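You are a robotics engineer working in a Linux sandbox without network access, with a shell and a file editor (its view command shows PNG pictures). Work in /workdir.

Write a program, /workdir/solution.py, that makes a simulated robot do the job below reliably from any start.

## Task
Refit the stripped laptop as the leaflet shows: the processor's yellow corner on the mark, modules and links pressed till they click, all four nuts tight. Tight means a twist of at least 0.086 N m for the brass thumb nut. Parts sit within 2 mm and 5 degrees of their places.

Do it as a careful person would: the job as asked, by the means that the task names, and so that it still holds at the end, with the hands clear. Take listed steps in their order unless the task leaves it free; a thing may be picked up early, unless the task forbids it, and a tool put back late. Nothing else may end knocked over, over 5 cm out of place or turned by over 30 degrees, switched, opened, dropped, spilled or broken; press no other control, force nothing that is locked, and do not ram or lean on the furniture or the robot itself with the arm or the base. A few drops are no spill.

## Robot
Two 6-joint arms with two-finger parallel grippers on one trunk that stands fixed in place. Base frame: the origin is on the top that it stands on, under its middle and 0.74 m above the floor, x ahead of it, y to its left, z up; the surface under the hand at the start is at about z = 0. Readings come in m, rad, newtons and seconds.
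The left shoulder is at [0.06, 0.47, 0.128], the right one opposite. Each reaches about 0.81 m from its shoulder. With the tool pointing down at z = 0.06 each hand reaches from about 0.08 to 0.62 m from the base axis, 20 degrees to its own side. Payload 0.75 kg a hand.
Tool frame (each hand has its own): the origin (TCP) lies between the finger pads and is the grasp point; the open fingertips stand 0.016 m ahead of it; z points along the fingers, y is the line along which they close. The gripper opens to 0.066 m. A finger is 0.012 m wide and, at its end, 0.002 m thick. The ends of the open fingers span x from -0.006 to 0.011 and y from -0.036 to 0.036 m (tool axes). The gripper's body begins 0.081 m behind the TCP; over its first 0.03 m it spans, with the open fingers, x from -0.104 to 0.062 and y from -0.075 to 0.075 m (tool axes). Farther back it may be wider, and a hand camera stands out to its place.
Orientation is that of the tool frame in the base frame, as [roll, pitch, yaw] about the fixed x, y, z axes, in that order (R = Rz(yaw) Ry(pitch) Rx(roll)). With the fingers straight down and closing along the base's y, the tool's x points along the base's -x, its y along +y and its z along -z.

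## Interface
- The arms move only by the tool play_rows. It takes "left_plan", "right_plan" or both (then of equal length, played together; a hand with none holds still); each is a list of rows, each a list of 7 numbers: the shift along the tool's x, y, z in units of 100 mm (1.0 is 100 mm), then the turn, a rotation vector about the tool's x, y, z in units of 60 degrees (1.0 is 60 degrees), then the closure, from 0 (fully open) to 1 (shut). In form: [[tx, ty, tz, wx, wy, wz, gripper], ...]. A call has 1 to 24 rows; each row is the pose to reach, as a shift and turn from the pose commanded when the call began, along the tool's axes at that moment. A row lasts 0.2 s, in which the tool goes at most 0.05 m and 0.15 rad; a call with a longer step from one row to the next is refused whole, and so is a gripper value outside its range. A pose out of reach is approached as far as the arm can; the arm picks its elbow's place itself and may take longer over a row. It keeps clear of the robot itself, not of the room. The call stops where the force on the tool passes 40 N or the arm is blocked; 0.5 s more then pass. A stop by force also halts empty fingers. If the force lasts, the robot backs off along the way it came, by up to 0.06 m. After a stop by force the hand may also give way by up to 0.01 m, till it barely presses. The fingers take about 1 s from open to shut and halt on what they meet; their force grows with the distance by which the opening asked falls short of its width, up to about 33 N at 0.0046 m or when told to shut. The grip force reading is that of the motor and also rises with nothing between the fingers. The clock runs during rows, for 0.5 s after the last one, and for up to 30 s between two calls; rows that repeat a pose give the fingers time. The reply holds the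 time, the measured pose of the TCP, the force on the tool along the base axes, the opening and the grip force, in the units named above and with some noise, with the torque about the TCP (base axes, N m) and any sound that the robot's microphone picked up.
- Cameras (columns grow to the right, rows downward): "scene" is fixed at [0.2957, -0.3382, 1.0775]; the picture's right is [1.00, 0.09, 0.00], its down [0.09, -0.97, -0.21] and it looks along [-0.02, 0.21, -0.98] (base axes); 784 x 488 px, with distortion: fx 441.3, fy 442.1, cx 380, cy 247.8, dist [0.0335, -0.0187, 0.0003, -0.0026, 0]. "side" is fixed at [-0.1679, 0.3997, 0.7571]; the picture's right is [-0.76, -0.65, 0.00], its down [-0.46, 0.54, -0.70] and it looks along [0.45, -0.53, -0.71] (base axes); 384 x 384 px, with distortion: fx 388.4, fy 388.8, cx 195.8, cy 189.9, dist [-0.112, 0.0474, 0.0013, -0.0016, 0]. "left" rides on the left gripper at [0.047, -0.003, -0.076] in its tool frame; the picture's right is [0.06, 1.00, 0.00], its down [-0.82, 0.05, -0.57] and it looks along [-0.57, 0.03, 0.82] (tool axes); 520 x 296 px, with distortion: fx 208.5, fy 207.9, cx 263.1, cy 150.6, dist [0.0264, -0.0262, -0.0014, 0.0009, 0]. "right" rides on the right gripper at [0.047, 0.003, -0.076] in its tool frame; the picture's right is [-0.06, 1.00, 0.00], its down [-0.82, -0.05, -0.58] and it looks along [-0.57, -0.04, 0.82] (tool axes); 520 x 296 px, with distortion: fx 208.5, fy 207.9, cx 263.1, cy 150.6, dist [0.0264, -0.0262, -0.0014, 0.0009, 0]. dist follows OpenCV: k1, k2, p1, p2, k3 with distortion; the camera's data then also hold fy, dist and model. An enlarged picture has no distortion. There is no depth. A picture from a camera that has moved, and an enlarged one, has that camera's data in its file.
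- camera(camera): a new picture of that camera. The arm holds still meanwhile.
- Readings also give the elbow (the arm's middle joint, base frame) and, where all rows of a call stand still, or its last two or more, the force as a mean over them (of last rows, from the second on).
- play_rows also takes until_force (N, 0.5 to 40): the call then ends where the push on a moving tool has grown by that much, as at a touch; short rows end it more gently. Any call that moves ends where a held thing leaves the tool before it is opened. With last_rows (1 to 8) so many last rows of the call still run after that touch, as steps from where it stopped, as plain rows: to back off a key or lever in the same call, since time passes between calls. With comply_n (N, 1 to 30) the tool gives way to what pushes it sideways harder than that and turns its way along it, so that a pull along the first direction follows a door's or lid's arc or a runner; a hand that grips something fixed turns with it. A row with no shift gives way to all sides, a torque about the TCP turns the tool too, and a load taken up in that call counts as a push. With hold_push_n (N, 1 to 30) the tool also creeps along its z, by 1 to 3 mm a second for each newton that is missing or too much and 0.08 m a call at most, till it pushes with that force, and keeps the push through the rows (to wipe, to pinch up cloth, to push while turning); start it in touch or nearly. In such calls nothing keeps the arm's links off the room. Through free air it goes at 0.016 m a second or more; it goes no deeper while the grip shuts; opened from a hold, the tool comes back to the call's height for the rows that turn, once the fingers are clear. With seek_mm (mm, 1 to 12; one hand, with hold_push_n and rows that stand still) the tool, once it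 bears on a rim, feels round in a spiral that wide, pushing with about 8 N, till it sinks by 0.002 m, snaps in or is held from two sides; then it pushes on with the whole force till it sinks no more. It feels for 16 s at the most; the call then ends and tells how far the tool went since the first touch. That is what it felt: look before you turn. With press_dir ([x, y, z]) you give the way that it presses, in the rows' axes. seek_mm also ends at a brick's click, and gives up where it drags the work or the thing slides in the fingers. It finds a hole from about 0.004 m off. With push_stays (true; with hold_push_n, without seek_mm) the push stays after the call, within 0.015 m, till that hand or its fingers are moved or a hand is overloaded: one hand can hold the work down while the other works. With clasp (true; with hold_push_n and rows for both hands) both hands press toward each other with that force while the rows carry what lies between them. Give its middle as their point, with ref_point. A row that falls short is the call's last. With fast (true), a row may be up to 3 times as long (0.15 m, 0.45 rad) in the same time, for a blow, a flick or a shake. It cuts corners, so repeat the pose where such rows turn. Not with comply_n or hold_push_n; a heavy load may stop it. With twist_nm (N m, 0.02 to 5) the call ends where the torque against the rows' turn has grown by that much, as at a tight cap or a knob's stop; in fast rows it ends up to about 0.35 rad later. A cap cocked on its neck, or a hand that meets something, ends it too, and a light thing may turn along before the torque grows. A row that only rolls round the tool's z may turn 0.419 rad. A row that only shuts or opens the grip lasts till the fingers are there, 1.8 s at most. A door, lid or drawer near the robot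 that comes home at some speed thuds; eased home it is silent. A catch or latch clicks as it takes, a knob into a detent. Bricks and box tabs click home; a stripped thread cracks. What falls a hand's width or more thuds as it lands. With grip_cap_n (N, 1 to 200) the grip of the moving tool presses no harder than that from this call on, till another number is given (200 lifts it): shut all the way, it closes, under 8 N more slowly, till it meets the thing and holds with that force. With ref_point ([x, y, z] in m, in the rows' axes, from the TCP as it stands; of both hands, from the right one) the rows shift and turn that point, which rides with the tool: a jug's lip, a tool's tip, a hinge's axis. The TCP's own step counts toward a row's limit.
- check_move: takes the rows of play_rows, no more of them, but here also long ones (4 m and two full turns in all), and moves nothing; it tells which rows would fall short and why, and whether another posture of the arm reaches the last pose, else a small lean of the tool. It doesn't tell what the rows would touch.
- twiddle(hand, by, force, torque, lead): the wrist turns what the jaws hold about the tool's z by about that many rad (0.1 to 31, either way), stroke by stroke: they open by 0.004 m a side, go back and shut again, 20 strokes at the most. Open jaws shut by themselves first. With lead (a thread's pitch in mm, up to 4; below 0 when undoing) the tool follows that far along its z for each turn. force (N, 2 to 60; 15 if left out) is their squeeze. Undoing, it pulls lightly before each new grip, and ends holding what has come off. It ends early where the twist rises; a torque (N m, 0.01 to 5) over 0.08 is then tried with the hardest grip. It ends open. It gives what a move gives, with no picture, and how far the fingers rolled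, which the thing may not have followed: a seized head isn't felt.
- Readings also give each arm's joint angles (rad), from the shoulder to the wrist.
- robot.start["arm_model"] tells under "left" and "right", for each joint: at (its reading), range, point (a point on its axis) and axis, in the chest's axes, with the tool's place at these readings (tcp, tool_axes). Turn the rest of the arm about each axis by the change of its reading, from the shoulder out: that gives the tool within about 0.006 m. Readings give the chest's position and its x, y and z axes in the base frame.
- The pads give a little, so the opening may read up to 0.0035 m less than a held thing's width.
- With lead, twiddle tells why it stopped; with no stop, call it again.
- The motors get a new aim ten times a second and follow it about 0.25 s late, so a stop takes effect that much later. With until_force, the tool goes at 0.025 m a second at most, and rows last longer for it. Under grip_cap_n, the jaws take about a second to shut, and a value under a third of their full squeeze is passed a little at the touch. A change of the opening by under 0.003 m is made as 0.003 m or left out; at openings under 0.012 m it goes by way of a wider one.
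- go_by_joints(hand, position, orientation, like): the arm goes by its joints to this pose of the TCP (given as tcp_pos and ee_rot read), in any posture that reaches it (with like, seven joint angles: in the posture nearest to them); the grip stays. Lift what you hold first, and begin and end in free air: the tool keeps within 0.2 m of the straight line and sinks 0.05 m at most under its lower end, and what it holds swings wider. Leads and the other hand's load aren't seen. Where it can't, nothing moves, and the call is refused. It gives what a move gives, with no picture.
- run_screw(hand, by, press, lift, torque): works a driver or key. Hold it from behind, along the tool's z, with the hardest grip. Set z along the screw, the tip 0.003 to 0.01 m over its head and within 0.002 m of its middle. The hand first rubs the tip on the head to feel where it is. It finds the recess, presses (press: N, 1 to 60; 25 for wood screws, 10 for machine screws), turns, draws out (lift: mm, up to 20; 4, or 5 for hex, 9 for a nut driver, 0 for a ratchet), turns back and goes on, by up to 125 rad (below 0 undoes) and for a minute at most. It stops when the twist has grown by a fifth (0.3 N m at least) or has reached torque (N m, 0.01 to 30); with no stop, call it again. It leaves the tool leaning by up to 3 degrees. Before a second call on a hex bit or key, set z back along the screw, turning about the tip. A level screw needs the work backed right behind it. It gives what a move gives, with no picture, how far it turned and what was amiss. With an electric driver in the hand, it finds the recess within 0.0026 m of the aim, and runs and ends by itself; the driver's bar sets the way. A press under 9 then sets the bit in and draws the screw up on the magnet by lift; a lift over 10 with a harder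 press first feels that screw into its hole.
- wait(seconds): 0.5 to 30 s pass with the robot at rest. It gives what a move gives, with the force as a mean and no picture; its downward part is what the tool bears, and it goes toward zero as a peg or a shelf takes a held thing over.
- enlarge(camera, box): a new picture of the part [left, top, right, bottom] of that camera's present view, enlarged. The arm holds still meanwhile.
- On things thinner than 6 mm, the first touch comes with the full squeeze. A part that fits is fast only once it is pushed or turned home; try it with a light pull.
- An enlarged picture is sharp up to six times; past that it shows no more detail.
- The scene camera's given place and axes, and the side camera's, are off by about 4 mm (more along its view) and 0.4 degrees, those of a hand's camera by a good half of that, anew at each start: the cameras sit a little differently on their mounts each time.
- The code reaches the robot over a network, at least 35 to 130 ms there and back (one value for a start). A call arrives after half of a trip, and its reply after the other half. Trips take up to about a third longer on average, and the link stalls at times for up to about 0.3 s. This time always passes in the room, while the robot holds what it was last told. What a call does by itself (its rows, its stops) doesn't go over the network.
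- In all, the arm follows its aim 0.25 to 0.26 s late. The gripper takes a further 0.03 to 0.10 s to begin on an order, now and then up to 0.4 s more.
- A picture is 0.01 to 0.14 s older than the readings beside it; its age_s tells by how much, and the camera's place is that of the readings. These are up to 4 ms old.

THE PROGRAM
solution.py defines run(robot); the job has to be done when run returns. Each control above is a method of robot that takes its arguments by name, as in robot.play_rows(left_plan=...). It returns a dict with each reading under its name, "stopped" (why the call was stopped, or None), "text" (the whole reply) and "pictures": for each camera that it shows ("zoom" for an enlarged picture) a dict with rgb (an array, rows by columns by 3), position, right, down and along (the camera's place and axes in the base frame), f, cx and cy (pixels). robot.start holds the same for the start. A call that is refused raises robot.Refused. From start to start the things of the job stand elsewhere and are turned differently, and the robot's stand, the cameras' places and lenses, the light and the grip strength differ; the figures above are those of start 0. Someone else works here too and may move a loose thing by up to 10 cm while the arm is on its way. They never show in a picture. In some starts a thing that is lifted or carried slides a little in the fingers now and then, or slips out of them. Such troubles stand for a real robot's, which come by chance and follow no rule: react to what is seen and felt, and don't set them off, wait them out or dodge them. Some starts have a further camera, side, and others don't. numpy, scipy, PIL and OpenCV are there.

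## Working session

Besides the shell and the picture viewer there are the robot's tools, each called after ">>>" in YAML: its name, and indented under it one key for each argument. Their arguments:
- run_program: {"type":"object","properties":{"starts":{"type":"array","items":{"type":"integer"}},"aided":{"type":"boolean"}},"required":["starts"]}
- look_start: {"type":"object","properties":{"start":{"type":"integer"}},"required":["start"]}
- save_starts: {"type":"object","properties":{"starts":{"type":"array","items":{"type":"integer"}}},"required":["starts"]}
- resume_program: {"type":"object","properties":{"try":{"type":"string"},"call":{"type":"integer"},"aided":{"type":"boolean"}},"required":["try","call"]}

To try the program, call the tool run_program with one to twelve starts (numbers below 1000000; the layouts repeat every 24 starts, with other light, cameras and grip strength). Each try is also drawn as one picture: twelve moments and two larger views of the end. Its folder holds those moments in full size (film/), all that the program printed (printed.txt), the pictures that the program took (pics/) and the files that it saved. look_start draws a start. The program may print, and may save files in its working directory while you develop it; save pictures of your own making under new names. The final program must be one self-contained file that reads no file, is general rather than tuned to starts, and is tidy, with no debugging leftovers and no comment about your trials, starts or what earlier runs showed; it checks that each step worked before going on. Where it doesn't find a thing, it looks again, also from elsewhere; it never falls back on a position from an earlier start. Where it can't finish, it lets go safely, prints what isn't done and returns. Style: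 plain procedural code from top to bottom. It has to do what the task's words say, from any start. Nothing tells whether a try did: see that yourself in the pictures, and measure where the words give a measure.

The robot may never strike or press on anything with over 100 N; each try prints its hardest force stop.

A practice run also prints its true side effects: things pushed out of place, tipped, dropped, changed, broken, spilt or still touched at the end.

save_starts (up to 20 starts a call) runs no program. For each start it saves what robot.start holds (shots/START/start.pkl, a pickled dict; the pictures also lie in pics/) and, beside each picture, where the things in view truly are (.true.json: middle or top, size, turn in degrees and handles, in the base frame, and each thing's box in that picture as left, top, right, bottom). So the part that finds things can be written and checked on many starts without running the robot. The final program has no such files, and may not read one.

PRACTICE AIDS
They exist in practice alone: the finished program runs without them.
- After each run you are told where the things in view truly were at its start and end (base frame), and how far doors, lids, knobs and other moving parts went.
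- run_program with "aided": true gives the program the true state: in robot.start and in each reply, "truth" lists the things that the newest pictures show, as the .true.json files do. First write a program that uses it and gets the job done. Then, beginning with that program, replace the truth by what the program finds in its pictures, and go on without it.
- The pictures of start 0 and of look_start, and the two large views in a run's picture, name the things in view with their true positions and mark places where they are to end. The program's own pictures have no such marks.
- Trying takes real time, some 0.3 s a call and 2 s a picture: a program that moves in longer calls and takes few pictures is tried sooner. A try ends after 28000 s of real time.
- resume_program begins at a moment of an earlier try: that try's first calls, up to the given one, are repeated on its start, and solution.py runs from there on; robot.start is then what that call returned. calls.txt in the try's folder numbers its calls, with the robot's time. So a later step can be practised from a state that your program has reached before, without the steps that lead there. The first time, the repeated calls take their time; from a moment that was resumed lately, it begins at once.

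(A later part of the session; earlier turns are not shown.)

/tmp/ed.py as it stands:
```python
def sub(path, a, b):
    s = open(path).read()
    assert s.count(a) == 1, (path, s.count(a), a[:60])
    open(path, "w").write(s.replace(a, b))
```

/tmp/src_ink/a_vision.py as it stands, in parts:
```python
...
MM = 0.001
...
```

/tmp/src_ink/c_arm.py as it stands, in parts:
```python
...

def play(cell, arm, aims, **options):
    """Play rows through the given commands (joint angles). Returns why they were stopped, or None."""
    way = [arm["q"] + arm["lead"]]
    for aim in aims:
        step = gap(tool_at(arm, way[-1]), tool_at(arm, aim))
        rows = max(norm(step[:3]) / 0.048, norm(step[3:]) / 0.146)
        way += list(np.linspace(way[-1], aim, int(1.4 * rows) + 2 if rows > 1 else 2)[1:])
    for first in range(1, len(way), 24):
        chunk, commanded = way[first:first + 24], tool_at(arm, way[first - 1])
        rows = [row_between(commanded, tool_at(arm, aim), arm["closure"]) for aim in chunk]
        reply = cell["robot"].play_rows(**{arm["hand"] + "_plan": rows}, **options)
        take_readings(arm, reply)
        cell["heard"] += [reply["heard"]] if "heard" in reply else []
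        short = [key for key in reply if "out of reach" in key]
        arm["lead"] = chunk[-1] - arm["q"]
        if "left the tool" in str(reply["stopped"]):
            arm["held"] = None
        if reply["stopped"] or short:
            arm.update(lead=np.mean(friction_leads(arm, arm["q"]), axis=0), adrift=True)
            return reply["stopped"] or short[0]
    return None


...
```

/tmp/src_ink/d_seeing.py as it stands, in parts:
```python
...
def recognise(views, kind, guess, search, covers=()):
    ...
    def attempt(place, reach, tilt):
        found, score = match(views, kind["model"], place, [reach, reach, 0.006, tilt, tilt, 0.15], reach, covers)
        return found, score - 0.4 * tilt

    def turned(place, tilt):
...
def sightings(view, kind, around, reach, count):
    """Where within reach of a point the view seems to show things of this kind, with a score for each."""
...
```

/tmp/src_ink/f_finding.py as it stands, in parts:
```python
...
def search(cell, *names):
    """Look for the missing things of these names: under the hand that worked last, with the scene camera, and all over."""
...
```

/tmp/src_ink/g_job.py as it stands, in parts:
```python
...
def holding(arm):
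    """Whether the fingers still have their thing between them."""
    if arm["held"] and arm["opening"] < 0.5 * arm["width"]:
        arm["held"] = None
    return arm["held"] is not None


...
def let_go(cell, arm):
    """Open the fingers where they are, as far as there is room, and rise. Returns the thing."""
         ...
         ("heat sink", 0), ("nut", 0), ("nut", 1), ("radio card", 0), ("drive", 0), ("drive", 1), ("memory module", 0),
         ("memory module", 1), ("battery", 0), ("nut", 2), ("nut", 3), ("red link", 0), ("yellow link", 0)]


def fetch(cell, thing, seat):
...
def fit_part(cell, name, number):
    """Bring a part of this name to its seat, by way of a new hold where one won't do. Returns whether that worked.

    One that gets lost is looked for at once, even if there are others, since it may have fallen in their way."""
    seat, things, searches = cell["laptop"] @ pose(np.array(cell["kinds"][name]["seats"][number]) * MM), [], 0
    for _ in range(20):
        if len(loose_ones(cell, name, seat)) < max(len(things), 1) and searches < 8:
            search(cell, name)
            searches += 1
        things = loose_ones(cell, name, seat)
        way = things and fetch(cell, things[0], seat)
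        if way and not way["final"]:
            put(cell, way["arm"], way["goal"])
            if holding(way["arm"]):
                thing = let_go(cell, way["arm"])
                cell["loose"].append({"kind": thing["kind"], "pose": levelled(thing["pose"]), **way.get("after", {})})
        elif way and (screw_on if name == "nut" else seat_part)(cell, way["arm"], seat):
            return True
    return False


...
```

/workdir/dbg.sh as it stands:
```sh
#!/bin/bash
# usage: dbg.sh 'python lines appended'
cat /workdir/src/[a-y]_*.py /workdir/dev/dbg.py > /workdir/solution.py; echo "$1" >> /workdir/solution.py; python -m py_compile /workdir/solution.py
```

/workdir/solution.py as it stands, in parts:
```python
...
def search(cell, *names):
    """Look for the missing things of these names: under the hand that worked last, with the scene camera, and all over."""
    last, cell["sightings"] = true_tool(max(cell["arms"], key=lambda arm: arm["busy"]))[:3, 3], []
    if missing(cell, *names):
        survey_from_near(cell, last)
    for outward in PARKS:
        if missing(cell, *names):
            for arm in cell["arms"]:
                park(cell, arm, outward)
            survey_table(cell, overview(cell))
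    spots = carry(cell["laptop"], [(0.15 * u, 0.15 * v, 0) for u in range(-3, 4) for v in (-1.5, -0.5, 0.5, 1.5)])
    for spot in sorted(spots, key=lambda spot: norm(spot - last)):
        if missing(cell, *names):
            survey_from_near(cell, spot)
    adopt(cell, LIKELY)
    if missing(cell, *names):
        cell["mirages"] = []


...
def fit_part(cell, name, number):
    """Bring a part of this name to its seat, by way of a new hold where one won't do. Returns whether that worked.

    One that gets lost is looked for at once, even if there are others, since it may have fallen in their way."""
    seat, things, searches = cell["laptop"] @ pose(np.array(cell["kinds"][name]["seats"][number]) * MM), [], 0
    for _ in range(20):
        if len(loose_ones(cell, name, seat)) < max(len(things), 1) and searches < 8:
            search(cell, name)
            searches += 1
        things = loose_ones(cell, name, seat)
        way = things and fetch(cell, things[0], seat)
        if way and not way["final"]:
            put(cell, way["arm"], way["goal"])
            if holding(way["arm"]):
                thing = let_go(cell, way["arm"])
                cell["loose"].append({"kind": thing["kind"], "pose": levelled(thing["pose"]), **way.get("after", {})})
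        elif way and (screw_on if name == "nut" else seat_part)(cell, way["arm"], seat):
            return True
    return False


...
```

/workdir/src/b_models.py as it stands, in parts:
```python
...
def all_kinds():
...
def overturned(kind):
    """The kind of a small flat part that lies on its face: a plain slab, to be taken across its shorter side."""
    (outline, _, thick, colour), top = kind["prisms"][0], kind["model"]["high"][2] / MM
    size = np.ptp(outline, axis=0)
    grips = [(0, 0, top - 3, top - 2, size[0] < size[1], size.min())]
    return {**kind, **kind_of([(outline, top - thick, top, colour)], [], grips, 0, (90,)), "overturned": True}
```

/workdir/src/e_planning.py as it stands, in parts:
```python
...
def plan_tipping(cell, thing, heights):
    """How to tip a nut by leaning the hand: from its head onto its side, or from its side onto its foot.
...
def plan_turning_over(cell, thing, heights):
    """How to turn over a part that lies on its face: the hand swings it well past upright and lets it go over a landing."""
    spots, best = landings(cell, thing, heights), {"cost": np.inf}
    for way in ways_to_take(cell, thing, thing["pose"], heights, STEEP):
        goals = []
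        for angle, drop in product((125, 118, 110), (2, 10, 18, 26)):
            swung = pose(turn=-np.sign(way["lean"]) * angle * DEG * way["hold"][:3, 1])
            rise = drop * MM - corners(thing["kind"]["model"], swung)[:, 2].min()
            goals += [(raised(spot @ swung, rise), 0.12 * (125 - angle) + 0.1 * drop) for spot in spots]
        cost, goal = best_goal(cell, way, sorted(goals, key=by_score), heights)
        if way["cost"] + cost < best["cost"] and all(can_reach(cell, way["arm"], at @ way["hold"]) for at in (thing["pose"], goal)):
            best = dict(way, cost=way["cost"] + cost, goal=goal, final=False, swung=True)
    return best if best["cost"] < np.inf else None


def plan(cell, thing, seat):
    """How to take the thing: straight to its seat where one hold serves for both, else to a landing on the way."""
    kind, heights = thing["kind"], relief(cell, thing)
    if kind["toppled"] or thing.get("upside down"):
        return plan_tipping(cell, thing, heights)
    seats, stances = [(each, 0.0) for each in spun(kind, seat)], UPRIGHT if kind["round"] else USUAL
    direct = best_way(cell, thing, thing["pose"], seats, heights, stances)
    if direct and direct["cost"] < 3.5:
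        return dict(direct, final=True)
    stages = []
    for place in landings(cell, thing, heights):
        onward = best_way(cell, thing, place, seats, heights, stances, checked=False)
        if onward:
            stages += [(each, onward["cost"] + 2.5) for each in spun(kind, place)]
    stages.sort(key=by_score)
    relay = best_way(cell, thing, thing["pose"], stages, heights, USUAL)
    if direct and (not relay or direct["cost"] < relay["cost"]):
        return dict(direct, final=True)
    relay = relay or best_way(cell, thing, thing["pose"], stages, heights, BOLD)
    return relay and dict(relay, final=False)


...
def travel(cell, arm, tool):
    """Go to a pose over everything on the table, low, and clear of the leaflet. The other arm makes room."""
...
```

View /tmp/a.jpg

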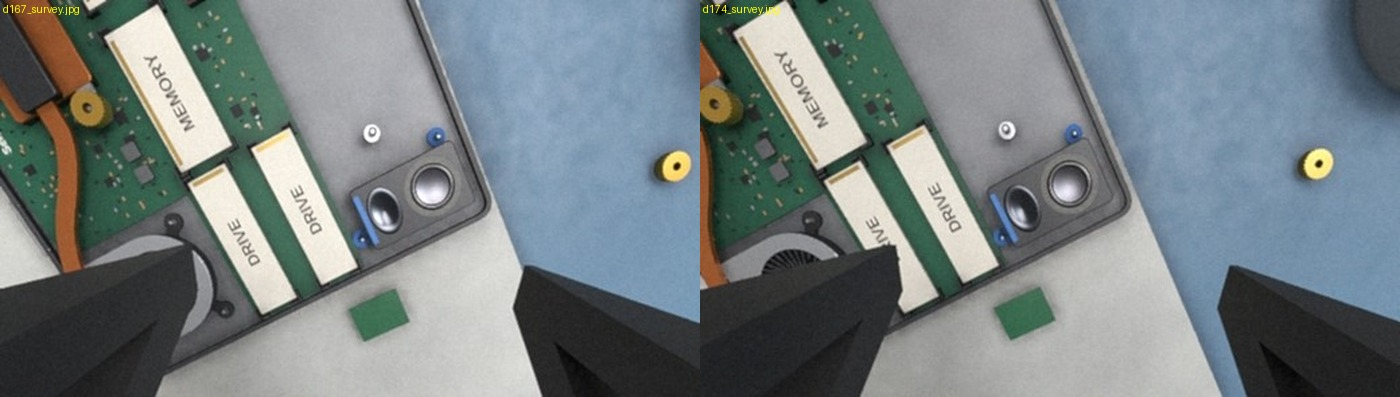

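```bash
cd /workdir && cat > /tmp/e1.py <<'EOF'
exec(open("/tmp/ed.py").read())
sub("src/e_planning.py", '''        return plan_tipping(cell, thing, heights)
''', '''        return plan_tipping(cell, thing, heights)
    if kind["overturned"]:
        return plan_turning_over(cell, thing, heights)
''')
sub("src/e_planning.py", ", goal=goal, final=False, swung=True)", ", goal=goal, final=False, swung=True)")
sub("src/d_seeing.py", "return found, score - 0.4 * tilt\n", 'return found, score - 0.4 * tilt - 0.2 * kind["overturned"]\n')
sub("src/g_job.py", '''            search(cell, name)
            searches += 1
''', '''            if name in FLAT:
                cell["kinds"]["overturned " + name] = overturned(cell["kinds"][name])
            search(cell, name)
            searches += 1
''')
sub("src/g_job.py", '''        if way and not way["final"]:
''', '''        if way and "swung" in way:
            travel(cell, way["arm"], way["goal"] @ way["arm"]["hold"])
            if holding(way["arm"]):
                let_go(cell, way["arm"])
        elif way and not way["final"]:
''')
sub("src/g_job.py", '''("red link", 0), ("yellow link", 0)]
''', '''("red link", 0), ("yellow link", 0)]
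FLAT = ("processor", "radio card", "drive", "memory module")
''')
sub("src/g_job.py", '''    if arm["held"] and arm["opening"] < 0.5 * arm["width"]:
        arm["held"] = None
''', '''    if arm["held"] and arm["opening"] < 0.5 * arm["width"]:
        lose(arm)
''')
sub("src/c_arm.py", '''        if "left the tool" in str(reply["stopped"]):
            arm["held"] = None
''', '''        if arm["held"] and "left the tool" in str(reply["stopped"]):
            lose(arm)
''')
sub("src/c_arm.py", '''def play(cell, arm, aims, **options):''', '''def lose(arm):
    print(f"A {arm['held']['kind']['name']} has slipped out of the {arm['hand']} hand.")
    arm["held"] = None


def play(cell, arm, aims, **options):''')
EOF
python /tmp/e1.py && cat dev/t21.py | head -40; cat > dev/t86.py <<'EOF'
import sys, glob, pickle
exec("".join(open(f).read() for f in sorted(glob.glob("/workdir/src/[a-y]_*.py"))))
K = all_kinds()
def load(f):
    d = pickle.load(open(f, "rb")); d["view"]["rgb"] = d["view"]["rgb"].astype("f4"); return d
for n in (167, 174):
    d = load(glob.glob(f"/workdir/runs/029_start48/d{n}_*.pkl")[0]); around, reach, count = d["args"]
    for name in FLAT if 0 else ("processor", "radio card", "drive", "memory module"):
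        for kind in (K[name], overturned(K[name])):
            print(n, name, kind["overturned"], [((p[:3, 3] / MM).round().tolist(), round(s, 2)) for p, s in sightings(d["view"], kind, around, reach, count)])
EOF
python dev/t86.py
```

```text
exec(open("/workdir/dev/lib.py").read())
import json
K=all_kinds();NAME={'blue marked speaker':'blue speaker','red marked speaker':'red speaker','blower fan':'fan','purple port board':'port board','copper heat sink':'heat sink','solid state drive':'drive','flat battery':'battery','brass thumb nut':'nut'}
can_reach=lambda *a:True
def mkcell(st):
    start=pickle.load(open(f'/workdir/shots/{st}/start.pkl','rb'));truth={}
    for f in glob.glob(f'/workdir/shots/{st}/pics/*.true.json'):
        for t in json.load(open(f))['things']: truth[tuple(t['centre'])]=t
    sh={0:-.1,10:-.1,16:-.1,6:-.05,7:-.05,8:-.05,23:-.05,21:.05}.get(st,0)
    cell=dict(laptop=pose([.305,-.041+sh,0],[0,0,-np.pi/2]),mat=shape(mat_prisms(),50),prisms=laptop_prisms(),bench=shape(laptop_prisms(),2),doubts=[],rests=[],loose=[],fitted=[],kinds=K,arms=[new_arm(start,h) for h in HANDS])
    cell['leaflet']=(pickle.load(open('/workdir/dev/leaflets.pkl','rb'))[st%24][0]*MM,0.222)
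    for t in truth.values():
        n=NAME.get(t['name'],t['name']);m=K[n]['model'];T=pose(t['centre'],[0,0,t['yaw']*DEG])@pose(-(m['low']+m['high'])/2)
        if t['tilt']>45: n="toppled nut"; T=pose([*t['centre'][:2],0],[0,0,0.02]); cell['loose'].append(dict(kind=K[n],pose=T)); continue
        T[2,3]=max(T[2,3],t['foot_top_z'][1]-m['high'][2]) 
        cell['loose'].append(dict(kind=K[n],pose=T))
    return cell
if __name__=='__main__':
  for st in map(int,sys.argv[1:]):
    cell=mkcell(st);t0=time.time();out=[]
    for n,k in ORDER:
        u,v,z=K[n]['seats'][k];seat=cell['laptop']@pose(np.array([u,v,z])*MM)
        th=(loose_ones(cell,n,seat)+[None])[0]
        if th:
            s=n.split()[0][:4]+n.split()[-1][0]+':'
            for leg in range(3):
                w=plan(cell,th,seat)
                if not w: s+='NONE';break
                s+=f"{w['arm']['hand'][0].upper()}{np.degrees(w['lean']):.0f}({w['cost']:.1f})"
                if w['final']: break
                th.update(pose=w['goal']); th.update(w.get('after',{}))
            if len(s)>18 or 'NONE' in s or w['cost']>2: out.append(s)
            forget(cell,th)
        if n=='nut': seat[2,3]=0.0298
        settle(cell,dict(kind=K[n]),seat,True,None)
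    print(st,f'{time.time()-t0:.0f}s',*out,flush=True)
167 processor False [([319.0, -88.0, -5.0], np.float64(0.14)), ([208.0, 5.0, 9.0], np.float64(0.11))]
167 processor True [([350.0, -76.0, 18.0], np.float64(0.23)), ([313.0, 4.0, 17.0], np.float64(-0.03))]
167 radio card False [([318.0, -80.0, 17.0], np.float64(0.26)), ([317.0, 3.0, 34.0], np.float64(0.36))]
167 radio card True [([272.0, 48.0, 9.0], np.float64(0.61)), ([370.0, -98.0, 6.0], np.float64(0.03))]
167 drive False [([282.0, -23.0, 18.0], np.float64(0.1)), ([321.0, -22.0, 12.0], np.float64(0.11))]
167 drive True [([164.0, 95.0, 13.0], np.float64(-0.51)), ([165.0, 95.0, 13.0], np.float64(-0.51))]
167 memory module False [([314.0, -100.0, 31.0], np.float64(0.25)), ([324.0, -17.0, 16.0], np.float64(0.17))]
167 memory module True [([316.0, -102.0, 19.0], np.float64(0.17)), ([281.0, -93.0, 47.0], np.float64(0.19))]
174 processor False [([317.0, -85.0, 16.0], np.float64(0.1)), ([211.0, 4.0, 14.0], np.float64(0.1))]
174 processor True [([351.0, -77.0, 16.0], np.float64(0.26)), ([288.0, -87.0, -5.0], np.float64(0.26))]
174 radio card False [([320.0, -49.0, 20.0], np.float64(0.41)), ([310.0, -75.0, 37.0], np.float64(0.35))]
174 radio card True [([272.0, 48.0, 9.0], np.float64(0.63)), ([345.0, -67.0, 27.0], np.float64(0.19))]
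174 drive False [([283.0, -27.0, 8.0], np.float64(0.15)), ([325.0, -15.0, 4.0], np.float64(0.13))]
174 drive True [([133.0, 111.0, 13.0], np.float64(-0.49)), ([133.0, 110.0, 13.0], np.float64(-0.49))]
174 memory module False [([314.0, -100.0, 28.0], np.float64(0.3)), ([279.0, -13.0, 32.0], np.float64(0.06))]
174 memory module True [([316.0, -102.0, 18.0], np.float64(0.18)), ([285.0, -97.0, 19.0], np.float64(-0.13))]
```

```bash
cd /workdir && ./dbg.sh '
ORDER[:] = [("processor", 0), ("radio card", 0), ("drive", 0), ("memory module", 0)]
_fp = fit_part
def fit_part(cell, name, number):
    seat = cell["laptop"] @ pose(np.array(cell["kinds"][name]["seats"][number]) * MM)
    things = loose_ones(cell, name, seat)
    if things:
        th = things[0]; keep = plan
        globals()["plan"] = lambda cell, thing, seat: plan_turning_over(cell, thing, relief(cell, thing))
        way = fetch(cell, th, seat)
        globals()["plan"] = keep
        log("FLIP", name, bool(way), way and _p(way["goal"]))
        if way:
            travel(cell, way["arm"], way["goal"] @ way["arm"]["hold"])
            _save("swung", look(cell, way["arm"]))
            if holding(way["arm"]): let_go(cell, way["arm"])
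            _save("dropped", look(cell, way["arm"]))
            log("FLIPPED", _truth(name, way["goal"]))
            cell["loose"] = [t for t in cell["loose"] if t["kind"]["name"] != name]
    r = _fp(cell, name, number)
    if not r: log("GAVE UP", name)
    return True
_missing = missing
def missing(cell, *names):
    known = [thing["kind"]["name"] for thing in cell["loose"] + cell["fitted"]]
    if "fit_part" in _S.get("stack", []): return any(known.count(n) < 1 for n in names)
    return _missing(cell, *names)
' && sed -i 's/and searches < 8:/and searches < 4:/; s/    for _ in range(20):/    for _ in range(7):/; s/for spot in sorted(spots, key=lambda spot: norm(spot - last)):/for spot in sorted(spots, key=lambda spot: norm(spot - last))[:3]:/' solution.py && grep -n "searches < 4\|range(7)\|last))\[:3\]" solution.py
```

```text
1349:    for spot in sorted(spots, key=lambda spot: norm(spot - last))[:3]:
1700:    for _ in range(7):
1701:        if len(loose_ones(cell, name, seat)) < max(len(things), 1) and searches < 4:
```

>>> run_program:
  starts: [3,12]
  aided: true

```text
start 3: the program ran to its end; ended at 1012 s after 817 calls; force stops 0; side effects: none; picture: runs/035_start3/film.png
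truly, at the start (base frame, m): blower fan middle [0.394, 0.191, 0.014], turned -90.0 degrees; blue marked speaker middle [0.188, 0.22, 0.015], turned -31.0 degrees; blower fan middle [0.213, -0.38, 0.014], turned 158.0 degrees; red marked speaker middle [0.159, -0.256, 0.011], turned -82.0 degrees; processor middle [0.381, -0.356, 0.017], turned -90.0 degrees; copper heat sink middle [0.464, -0.041, 0.017], turned -90.0 degrees; purple port board middle [0.306, -0.355, 0.02], turned -90.0 degrees; flat battery middle [0.474, 0.259, 0.015], turned -90.0 degrees; memory module middle [0.393, 0.289, 0.018], turned -90.0 degrees; solid state drive middle [0.473, -0.281, 0.019], turned -90.0 degrees; memory module middle [0.331, 0.289, 0.018], turned -90.0 degrees; solid state drive middle [0.473, -0.396, 0.019], turned -90.0 degrees; radio card middle [0.269, 0.289, 0.018], turned -90.0 degrees; yellow link middle [0.384, -0.293, 0.012], turned -3.0 degrees; red link middle [0.5, -0.269, 0.012], turned 155.0 degrees; brass thumb nut middle [0.12, 0.176, 0.005], turned -94.0 degrees
truly, at the end (base frame, m): blower fan middle [0.394, 0.191, 0.014], turned -90.0 degrees; blue marked speaker middle [0.188, 0.22, 0.015], turned -31.0 degrees; blower fan middle [0.213, -0.38, 0.014], turned 158.0 degrees; red marked speaker middle [0.159, -0.256, 0.011], turned -82.0 degrees; processor middle [0.367, -0.041, 0.025], turned -90.0 degrees; copper heat sink middle [0.464, -0.041, 0.017], turned -90.0 degrees; purple port board middle [0.306, -0.355, 0.02], turned -90.0 degrees; flat battery middle [0.474, 0.259, 0.015], turned -90.0 degrees; memory module middle [0.316, -0.001, 0.025], turned -91.0 degrees; solid state drive middle [0.237, -0.108, 0.027], turned -91.0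 degrees; memory module middle [0.224, 0.051, 0.029], turned -83.0 degrees; solid state drive middle [0.32, 0.078, 0.027], turned -90.0 degrees; radio card middle [0.252, 0.033, 0.02], turned -180.0 degrees; yellow link middle [0.384, -0.293, 0.012], turned -3.0 degrees; red link middle [0.5, -0.269, 0.012], turned 155.0 degrees; brass thumb nut middle [0.12, 0.176, 0.005], turned -94.0 degrees
A processor has slipped out of the right hand.
A memory module has slipped out of the left hand.
All parts are fitted.

start 12: the program ran to its end; ended at 1181 s after 940 calls; force stops 0; side effects: none; picture: runs/035_start12/film.png
truly, at the start (base frame, m): blower fan middle [0.394, 0.191, 0.014], turned -90.0 degrees; blue marked speaker middle [0.073, 0.111, 0.006], turned 6.0 degrees; blower fan middle [0.353, -0.492, 0.011], turned 92.0 degrees; red marked speaker middle [0.067, -0.164, 0.006], turned 133.0 degrees; processor middle [0.381, -0.356, 0.017], turned -90.0 degrees; copper heat sink middle [0.464, -0.041, 0.017], turned -90.0 degrees; purple port board middle [0.306, -0.355, 0.02], turned -90.0 degrees; flat battery middle [0.474, 0.259, 0.015], turned -90.0 degrees; memory module middle [0.393, 0.289, 0.018], turned -90.0 degrees; solid state drive middle [0.473, -0.281, 0.019], turned -90.0 degrees; memory module middle [0.331, 0.289, 0.018], turned -90.0 degrees; solid state drive middle [0.473, -0.396, 0.019], turned -90.0 degrees; radio card middle [0.269, 0.289, 0.018], turned -90.0 degrees; yellow link middle [0.513, -0.424, 0.012], turned 170.0 degrees; red link middle [0.291, -0.404, 0.012], turned 56.0 degrees; brass thumb nut middle [0.136, 0.155, 0.005], turned -19.0 degrees
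truly, at the end (base frame, m): blower fan middle [0.394, 0.191, 0.014], turned -90.0 degrees; blue marked speaker middle [0.073, 0.111, 0.006], turned 6.0 degrees; blower fan middle [0.353, -0.492, 0.011], turned 92.0 degrees; red marked speaker middle [0.067, -0.164, 0.006], turned 133.0 degrees; processor middle [0.249, -0.089, 0.019], turned 45.0 degrees; copper heat sink middle [0.464, -0.041, 0.017], turned -90.0 degrees; purple port board middle [0.306, -0.355, 0.02], turned -90.0 degrees; flat battery middle [0.474, 0.259, 0.015], turned -90.0 degrees; memory module middle [0.316, -0.001, 0.025], turned -90.0 degrees; solid state drive middle [0.26, 0.046, 0.025], turned -97.0 degrees; memory module middle [0.331, 0.289, 0.018], turned -90.0 degrees; solid state drive middle [0.32, 0.078, 0.027], turned -90.0 degrees; radio card middle [0.236, 0.04, 0.02], turned -91.0 degrees; yellow link middle [0.513, -0.424, 0.012], turned 170.0 degrees; red link middle [0.291, -0.404, 0.012], turned 56.0 degrees; brass thumb nut middle [0.136, 0.155, 0.005], turned -19.0 degrees
A memory module has slipped out of the left hand.
All parts are fitted.
```

```bash
cd /workdir; grep -v -E "opening|travel|learn|park|match other|steer|check_move|lower|push" runs/035_start3/log.txt | cut -c1-230 | tail -n +20
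```

```text
  14      6      adopt nut [-307.2 -226.6 -0.2 h89.2 t0.0] [0.69]
  14      6  survey 36s d003_survey battery0.87 battery0.87 fan0.86
  41     72  calibrated True [-9.1 -0.8  6.5 33.   8.  31.9 -3.1  2.2 -1.3 -1.6 -5.3 -5.3 -4.6 -9.   0.7  1.2 -0.9 -1.   1.4  0.  -0.1]
  70    112  calibrated True [ -2.8   1.6   0.2  28.1   1.3 -14.9   3.    1.4  -4.2   1.6  -4.7   5.4  -4.5  -8.5   0.   -0.7  -1.6  -5.9   1.2   0.1   0. ]
  70    112  search -> True 0s
  81    126   recognise processor [314.9 75.0 13.1 h0.0 t0.2] s0.40 d [-0.  -3.1  2.2][-0.1  0.1  0.1] d032_rprocessor
  81    126  spot -> True
  91    136   match processor [315.1 75.9 15.4 h-0.0 t0.2] s0.55 d [0.2 0.9 2.3][ 0.2  0.1 -0. ] d033_processor
 101    146   grip -> True
 102    148  take -> True
 102    148  FLIP processor True [35.0 -70.0 46.1 h135.0 t110.0]
 103    151    REPLY play_rows stopped in row 8 (right hand): the held thing left the tool; the commanded pose is now the measured one {'stopped in row 8 (right hand)': 'the held thing left the tool; the commanded pose is now the 
 107    153  FLIPPED truth [ 395. -308.   16.] z[0.008, 0.024] yaw -94.0 tilt 17
 107    153  ===== processor 0
 114    163        adopt processor [266.7 90.4 13.2 h-3.7 t18.8] [0.7]
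 114    163    survey 2s d036_survey processo0.70 overturn0.06 processo-0.01
 114    163   search -> True 3s
 116    163   plan processor [266.7 90.4 13.2 h-3.7 t18.8] right lean 0 cost 0.3 final True open 37 hold [ 0.   2.4 18.5] goal [0.0 62.0 22.6 h0.0 t0.0] 0s
 121    170    recognise processor [267.0 90.4 13.6 h-3.8 t16.7] s0.81 d [0.1 0.  0.5][-1.3 -2.1 -0.2] d037_rprocessor
 121    170    recognise overturnedprocessor [266.2 90.5 10.9 h-3.7 t17.3] s0.15 d [ 0.2 -0.1 -2.4][-1.9 -1.5 -0.2] d038_roverturnedprocessor
 121    170   spot -> True
 122    170   plan processor [267.0 90.4 13.6 h-3.8 t16.7] right lean 0 cost 0.2 final True open 37 hold [ 0.   2.4 18.3] goal [0.0 62.0 22.6 h0.0 t0.0] 0s
 125    175    match processor [266.9 90.4 13.9 h-3.8 t16.9] s0.86 d [-0.2 -0.1  0.2][-0.1  0.2 -0.1] d039_processor
 135    185    grip -> True
 136    186   take -> True
 142    192    match processor [-0.9 62.3 45.2 h0.1 t0.4] s0.75 d [ 0.  -0.1 -0. ][ 0.   0.1 -0. ] d041_processor
 152    200   put -> True
 160    208    match processor [-0.3 62.0 22.5 h-0.0 t0.1] s0.85 d [-0.3 -0.  -0.1][ 0.  -0.1 -0. ] d043_processor
 160    208    match processor [-0.3 62.0 22.5 h-0.0 t0.1] s0.85 d [ 0.4 -0.3  0.2][ 0.  -0.2  0.1] d044_processor
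 160    208   inspect -> [ 0.3 -0.1  0.   0.1]
 160    208   settle True None
 160    208  RESULT processor 0 True [-0.3 62.0 22.5 h-0.0 t0.1] truth [367. -41.  25.] z[0.023, 0.027] yaw -90.0 tilt 0
 171    224   recognise radiocard [-330.2 -35.9 16.5 h-0.1 t0.3] s0.68 d [ 1.2 -0.9  4.6][-0.  -0.4  0. ] d045_rradiocard
 171    224  spot -> True
 179    233   match radiocard [-330.1 -36.1 16.4 h-0.1 t0.5] s0.68 d [ 0.1 -0.2 -0.2][-0.1  0.8  0. ] d046_radiocard
 189    244   grip -> True
 190    246  take -> True
 190    246  FLIP radio card True [-65.0 -70.0 42.8 h90.0 t110.0]
 200    262  FLIPPED truth [252.  33.  20.] z[0.017, 0.022] yaw -179.0 tilt 180
 200    262  ===== radio card 0
 206    274    survey 2s d049_survey radiocar0.40 radiocar0.39 overturn0.38
 219    282        adopt overturnedradiocard [-75.2 -51.2 12.2 h89.6 t5.6] [0.6]
 219    282    survey 5s d052_survey overturn0.60 radiocar0.40 radiocar0.39
 219    282   search -> True 10s
 221    282   plan radio card [-75.2 -51.2 12.2 h89.6 t5.6] left lean 42 cost 8.7 final False open 33 hold [ 9.4  0.  16.6] goal [0.0 -70.0 58.8 h-45.0 t110.0] 2s
 226    299    recognise radiocard [-73.5 -53.2 21.0 h-89.1 t0.0] s-0.10 d [-1.5 -2.3  8.8][  -6.2    6.2 -178.5] d053_rradiocard
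 226    299    recognise overturnedradiocard [-73.5 -53.4 16.5 h91.0 t0.0] s-0.11 d [-1.9 -2.   4.3][4.  3.9 1.3] d054_roverturnedradiocard
 226    299   spot -> False
 231    306    survey 2s d055_survey radiocar0.40 radiocar0.29 overturn0.27
 244    314    survey 5s d058_survey overturn0.62 radiocar0.40 radiocar0.40
 257    328    survey 5s d061_survey overturn0.62 overturn0.61 radiocar0.44
 264    344    survey 2s d062_survey overturn0.62 overturn0.61 overturn0.50
 271    356    survey 2s d063_survey overturn0.62 overturn0.61 overturn0.53
 278    368    survey 2s d064_survey overturn0.62 overturn0.61 overturn0.53
 278    368       adopt radiocard [-68.8 4.9 39.6 h89.6 t0.0] [0.45]
 278    368   search -> True 24s
 279    368   plan radio card [-68.8 4.9 39.6 h89.6 t0.0] right lean 10 cost 0.4 final True open 37 hold [-7.1  0.  18.3] goal [120.0 -31.0 22.6 h0.0 t0.0] 0s
 287    386    recognise radiocard [-68.8 12.1 36.4 h92.1 t25.7] s0.12 d [ 7.2  0.1 -3.2][ 5.9 25.1  2.5] d065_rradiocard
 287    386    recognise overturnedradiocard [-65.5 12.6 49.7 h-179.9 t0.0] s-0.15 d [ 7.8 -3.2 10.1][ 0.1  0.1 90.5] d066_roverturnedradiocard
 287    386   spot -> False
 295    402    survey 3s d067_survey radiocar0.41 radiocar0.31 overturn0.30
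 308    411    survey 5s d070_survey overturn0.62 radiocar0.41 radiocar0.39
 321    424    survey 5s d073_survey overturn0.62 overturn0.61 radiocar0.41
 328    442    survey 2s d074_survey overturn0.62 overturn0.61 overturn0.53
 335    454    survey 2s d075_survey overturn0.62 overturn0.61 overturn0.53
 342    466    survey 2s d076_survey overturn0.62 overturn0.61 overturn0.53
 342    466       adopt radiocard [-93.5 15.9 23.9 h180.0 t0.0] [0.52]
 342    466   search -> True 24s
 343    466   plan radio card [-93.5 15.9 23.9 h180.0 t0.0] right lean 20 cost 0.4 final True open 37 hold [-7.9  0.  18.1] goal [120.0 -31.0 22.6 h0.0 t0.0] 0s
 348    473    recognise radiocard [-91.0 15.4 26.4 h0.0 t0.1] s0.22 d [-2.5  0.4  2.5][   0.1   -0.1 -180. ] d077_rradiocard
 348    473    recognise overturnedradiocard [-95.2 15.2 18.0 h-180.0 t0.0] s0.04 d [ 1.8  0.7 -5.9][-0. -0.  0.] d078_roverturnedradiocard
 348    473   spot -> False
 355    486    survey 3s d079_survey radiocar0.45 radiocar0.39 overturn0.13
 368    494    survey 5s d082_survey overturn0.61 radiocar0.45 radiocar0.40
 381    508    survey 5s d085_survey overturn0.61 overturn0.61 radiocar0.45
 388    525    survey 2s d086_survey overturn0.61 overturn0.61 radiocar0.45
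 395    537    survey 2s d087_survey overturn0.61 overturn0.61 radiocar0.51
 402    550    survey 2s d088_survey overturn0.61 overturn0.61 radiocar0.51
 402    550       adopt radiocard [-143.9 -21.6 31.4 h179.5 t0.1] [0.45]
 402    550   search -> True 24s
 406    550   plan radio card [-143.9 -21.6 31.4 h179.5 t0.1] right lean 28 cost 1.0 final True open 37 hold [-10.    0.   17.5] goal [120.0 -31.0 22.6 h0.0 t0.0] 0s
 413    564    recognise radiocard [-146.4 -22.7 27.2 h-180.0 t14.5] s0.31 d [ 2.5  1.1 -4.1][ 0.1 14.5  0.5] d089_rradiocard
 413    564    recognise overturnedradiocard [-143.1 -22.9 18.6 h-179.9 t0.0] s0.03 d [ -0.8   1.3 -12.8][ 0.  -0.1  0.5] d090_roverturnedradiocard
 413    564   spot -> False
 413    564  RESULT radio card 0 False None None
 413    564  GAVE UP radio card
 424    575   recognise drive [240.3 168.1 14.4 h-0.1 t0.2] s0.84 d [ 0.6 -2.5  4.2][-0.1 -0.3 -0.1] d091_rdrive
 424    575  spot -> True
 434    581   match drive [240.3 168.1 14.7 h0.0 t0.7] s0.87 d [0.1 0.  0.3][-0.1 -0.5  0.1] d092_drive
 447    594   grip -> True
 448    596  take -> True
 448    596  FLIP drive True [35.0 -70.0 58.4 h180.0 t110.0]
 458    610  FLIPPED truth [ 237. -108.   27.] z[0.017, 0.038] yaw -91.0 tilt 170
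 458    610  ===== drive 0
 463    619        adopt radiocard [117.0 -33.2 32.6 h-0.6 t0.1] [0.53]
 463    619    survey 4s d095_survey radiocar0.53 overturn0.45 overturn0.45
 476    629        adopt drive [354.2 169.7 11.2 h-0.0 t0.2] [0.72]
 476    629    survey 3s d098_survey drive0.72 drive0.72 drive0.72
 476    629   search -> True 10s
 479    629   plan drive [354.2 169.7 11.2 h-0.0 t0.2] right lean 28 cost 0.5 final True open 38 hold [ 4.   0.  17.9] goal [-119.0 15.0 22.6 h0.0 t0.0] 0s
 484    642    recognise drive [355.0 167.8 15.0 h0.0 t0.1] s0.80 d [ 0.9 -1.9  3.8][-0.2 -0.1  0. ] d099_rdrive
 484    642    recognise overturneddrive [352.5 167.9 2.3 h0.0 t2.8] s0.19 d [-1.7 -1.8 -8.9][-2.4 -1.7  0.1] d100_roverturneddrive
 484    642   spot -> True
 487    642   plan drive [355.0 167.8 15.0 h0.0 t0.1] right lean 28 cost 0.4 final True open 38 hold [ 4.   0.  17.9] goal [-119.0 15.0 22.6 h0.0 t0.0] 0s
 490    646    match drive [354.9 167.8 15.1 h-0.0 t0.2] s0.83 d [-0.1 -0.1  0.1][-0.1 -0.1 -0. ] d101_drive
 501    657    grip -> True
 502    659   take -> True
 508    665    match drive [-120.5 15.7 44.3 h-0.3 t0.2] s0.76 d [-0.2 -0.1 -0.1][-0.3 -0.3 -0.3] d103_drive
 518    674   put -> True
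 526    682    match drive [-119.2 15.2 23.9 h-0.5 t0.6] s0.82 d [-0.2  0.2  1.3][-0.4 -0.5 -0.5] d105_drive
 526    682    match drive [-119.2 15.2 23.9 h-0.5 t0.6] s0.82 d [-0.1 -0.1  0.4][-0.3 -0.6 -0.2] d106_drive
 526    682   inspect -> [0.3 1.3 0.5 0.6]
 544    705     REPLY play_rows None {'heard': 'snap'}
 551    712    match drive [-118.9 15.0 22.8 h-0.5 t1.0] s0.80 d [0.1 0.  0.2][ 1.  -0.1 -0.5] d109_drive
 551    712    match drive [-118.9 15.0 22.8 h-0.5 t0.9] s0.80 d [ 0.3 -0.2 -1.1][ 1.3  0.3 -0. ] d110_drive
 551    712   inspect -> [0.1 0.2 0.5 0.9]
 551    712   settle True None
 551    712  RESULT drive 0 True [-118.9 15.0 22.8 h-0.5 t0.9] truth [320.  78.  27.] z[0.023, 0.031] yaw -90.0 tilt 0
 562    723   recognise memorymodule [-329.7 26.2 15.3 h0.1 t0.2] s0.87 d [ 1.5 -0.7  2.9][-0.   0.1  0.3] d111_rmemorymodule
 562    723  spot -> True
 570    731   match memorymodule [-329.7 26.2 15.4 h-0.0 t0.3] s0.86 d [ 0.  -0.   0.1][-0.  -0.2 -0.2] d112_memorymodule
 580    741   grip -> True
 581    743  take -> True
 581    743  FLIP memory module True [-65.0 -70.0 52.7 h180.0 t110.0]
 591    758  FLIPPED truth [241.  37.  31.] z[0.017, 0.044] yaw -91.0 tilt 160
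 591    758  ===== memory module 0
 596    767        adopt overturnedmemorymodule [-78.3 -63.6 28.1 h178.4 t20.3] [0.65]
 596    767    survey 3s d115_survey overturn0.65 overturn0.43 memorymo0.30
 596    767   search -> True 4s
 600    767   plan memory module [-78.3 -63.6 28.1 h178.4 t20.3] left lean 48 cost 5.4 final False open 46 hold [10.8  0.  14.8] goal [-65.0 -70.0 52.7 h-0.0 t110.0] 1s
 605    777    recognise memorymodule [-82.0 -61.9 53.4 h-1.7 t26.9] s0.03 d [12.3 -1.9 22.4][-10.2  -2.5 179.3] d116_rmemorymodule
 605    777    recognise overturnedmemorymodule [-77.9 -63.8 28.6 h178.5 t20.3] s0.64 d [-0.2  0.2  0.6][ 0.7  0.  -0. ] d117_roverturnedmemorymodule
 605    777   spot -> True
 609    777   plan memory module [-77.9 -63.8 28.6 h178.5 t20.3] left lean 48 cost 5.2 final False open 46 hold [10.8  0.  14.8] goal [-65.0 -70.0 52.7 h-0.0 t110.0] 1s
 612    783    match overturnedmemorymodule [-77.8 -63.9 28.4 h178.6 t20.4] s0.85 d [-0.1  0.2 -0.1][ 0.2 -0.1  0. ] d118_overturnedmemorymodule
 624    795    grip -> True
 625    796   take -> True
 636    819        adopt memorymodule [-83.3 -73.6 28.8 h2.1 t20.6] [0.62]
 636    819    survey 2s d119_survey memorymo0.62 overturn0.39 memorymo0.22
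 636    819   search -> True 3s
 638    819   plan memory module [-83.3 -73.6 28.8 h2.1 t20.6] left lean -20 cost 3.7 final True open 41 hold [-13.4  -2.3  20.2] goal [-40.0 11.0 22.6 h0.0 t0.0] 1s
 643    830    recognise memorymodule [-83.0 -73.2 29.6 h2.3 t20.8] s0.72 d [-0.   0.5  0.8][-1.2  0.4 -0. ] d120_rmemorymodule
 643    830    recognise overturnedmemorymodule [-83.2 -73.0 25.1 h2.5 t17.6] s0.47 d [ 1.4  0.3 -3.4][-1.8 -2.8  0.1] d121_roverturnedmemorymodule
 643    830   spot -> True
 644    830   plan memory module [-83.0 -73.2 29.6 h2.3 t20.8] left lean -20 cost 2.8 final True open 41 hold [-13.4  -2.3  20.2] goal [-40.0 11.0 22.6 h0.0 t0.0] 0s
 647    834    match memorymodule [-83.4 -73.7 29.1 h2.3 t20.7] s0.74 d [-0.2 -0.5 -0.6][ 0.1 -0.1  0. ] d122_memorymodule
 657    845    grip -> True
 658    846   take -> True
 659    847      REPLY play_rows stopped in row 1 (left hand): the held thing left the tool; the commanded pose is now the measured one {'stopped in row 1 (left hand)': 'the held thing left the tool; the commanded pose is now the 
 659    847   put -> False
 666    859        adopt memorymodule [-91.9 -82.5 28.0 h-172.1 t41.6] [0.58]
 666    859    survey 3s d123_survey memorymo0.58 memorymo0.24 overturn0.04
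 666    859   search -> True 3s
 666    859   plan memory module [-91.9 -82.5 28.0 h-172.1 t41.6] None 1s
 670    866    survey 3s d124_survey memorymo0.61 memorymo0.12 overturn0.07
 683    875        adopt memorymodule [-331.2 88.9 13.2 h-0.0 t0.3] [0.74]
 683    875    survey 5s d127_survey memorymo0.74 memorymo0.74 overturn0.61
 683    875   search -> True 9s
 685    875   plan memory module [-331.2 88.9 13.2 h-0.0 t0.3] left lean 0 cost 0.2 final True open 41 hold [ 2.4 -2.3 18.3] goal [-40.0 11.0 22.6 h0.0 t0.0] 0s
 690    890    recognise memorymodule [-329.8 88.5 15.2 h0.1 t0.1] s0.85 d [ 1.4 -0.4  2. ][-0.3 -0.1  0.1] d128_rmemorymodule
 690    890    recognise overturnedmemorymodule [-329.3 88.2 10.0 h0.2 t4.1] s0.51 d [ 1.9 -0.7 -3.1][-1.6 -3.9  0.2] d129_roverturnedmemorymodule
 690    890   spot -> True
 691    890   plan memory module [-329.8 88.5 15.2 h0.1 t0.1] left lean 0 cost 0.0 final True open 41 hold [ 2.4 -2.3 18.3] goal [-40.0 11.0 22.6 h0.0 t0.0] 0s
 694    893    match memorymodule [-329.7 88.5 14.6 h0.0 t0.4] s0.81 d [ 0.1  0.  -0.5][ 0.  -0.4 -0. ] d130_memorymodule
 705    904    grip -> True
 706    906   take -> True
 712    912    match memorymodule [-39.9 9.2 40.7 h0.3 t1.2] s0.74 d [-0.3 -2.   0.2][0.4 0.9 0.2] d132_memorymodule
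 728    926   put -> True
 736    934    match memorymodule [-40.0 14.1 26.9 h0.1 t6.5] s0.56 d [-0.   3.1  4.3][ 3.8 -5.3  0.1] d134_memorymodule
 736    934    match memorymodule [-38.2 14.3 25.3 h0.3 t6.0] s0.81 d [0.8 2.4 0.3][ 5.3 -1.8  0.2] d135_memorymodule
 736    934   inspect -> [3.7 2.7 0.3 6. ]
 736    934   settle False true in its socket
 737    934   plan memory module [-38.2 14.3 25.3 h0.3 t6.0] left lean 0 cost 0.0 final True open 41 hold [ 2.4 -2.3 18.3] goal [-40.0 11.0 22.6 h0.0 t0.0] 0s
 741    938    recognise memorymodule [-38.3 14.4 25.4 h0.4 t6.4] s0.80 d [-0.   0.2  0.1][0.4 0.  0.1] d136_rmemorymodule
 741    938    recognise overturnedmemorymodule [-38.0 14.5 21.7 h0.2 t4.3] s0.55 d [ 0.1 -0.2 -3.7][-2.8 -1.1  0. ] d137_roverturnedmemorymodule
 741    938   spot -> True
 742    938   plan memory module [-38.3 14.4 25.4 h0.4 t6.4] left lean 0 cost 0.0 final True open 41 hold [ 2.4 -2.3 18.3] goal [-40.0 11.0 22.6 h0.0 t0.0] 0s
 745    942    match memorymodule [-38.4 14.5 25.3 h0.3 t6.4] s0.79 d [-0.1  0.1 -0.2][-0.  -0.1 -0. ] d138_memorymodule
 755    952    grip -> True
 756    953   take -> True
 761    957    match memorymodule [-40.6 12.8 44.1 h0.4 t3.0] s0.66 d [-0.3  0.  -0.5][-2.8  2.   0.3] d140_memorymodule
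 783    976   put -> True
 791    984    match memorymodule [-40.2 11.5 24.1 h-0.8 t1.3] s0.77 d [-0.2  0.5  1.5][ 1.3 -0.1 -0.8] d142_memorymodule
 791    984    match memorymodule [-40.2 11.5 24.0 h-0.8 t1.3] s0.77 d [-1.   0.1  0.7][ 1.  -0.  -1.2] d143_memorymodule
 791    984   inspect -> [0.5 1.4 0.8 1.3]
 806    999     REPLY play_rows None {'heard': 'snap'}
 813   1006    match memorymodule [-40.5 10.8 23.5 h-0.7 t0.7] s0.77 d [-0.5 -0.2  0.9][ 0.7  0.2 -0.7] d146_memorymodule
 813   1006    match memorymodule [-40.5 10.8 23.5 h-0.7 t0.8] s0.77 d [-0.3 -0.7 -0.5][-0.5  0.3  0.1] d147_memorymodule
 813   1006   inspect -> [0.6 0.9 0.7 0.8]
 813   1006   settle True None
 813   1006  RESULT memory module 0 True [-40.5 10.8 23.5 h-0.7 t0.8] truth [316.  -1.  25.] z[0.023, 0.028] yaw -91.0 tilt 0
 813   1006  put_back -> None
 815   1011  put_back -> None
 817   1012  END
```

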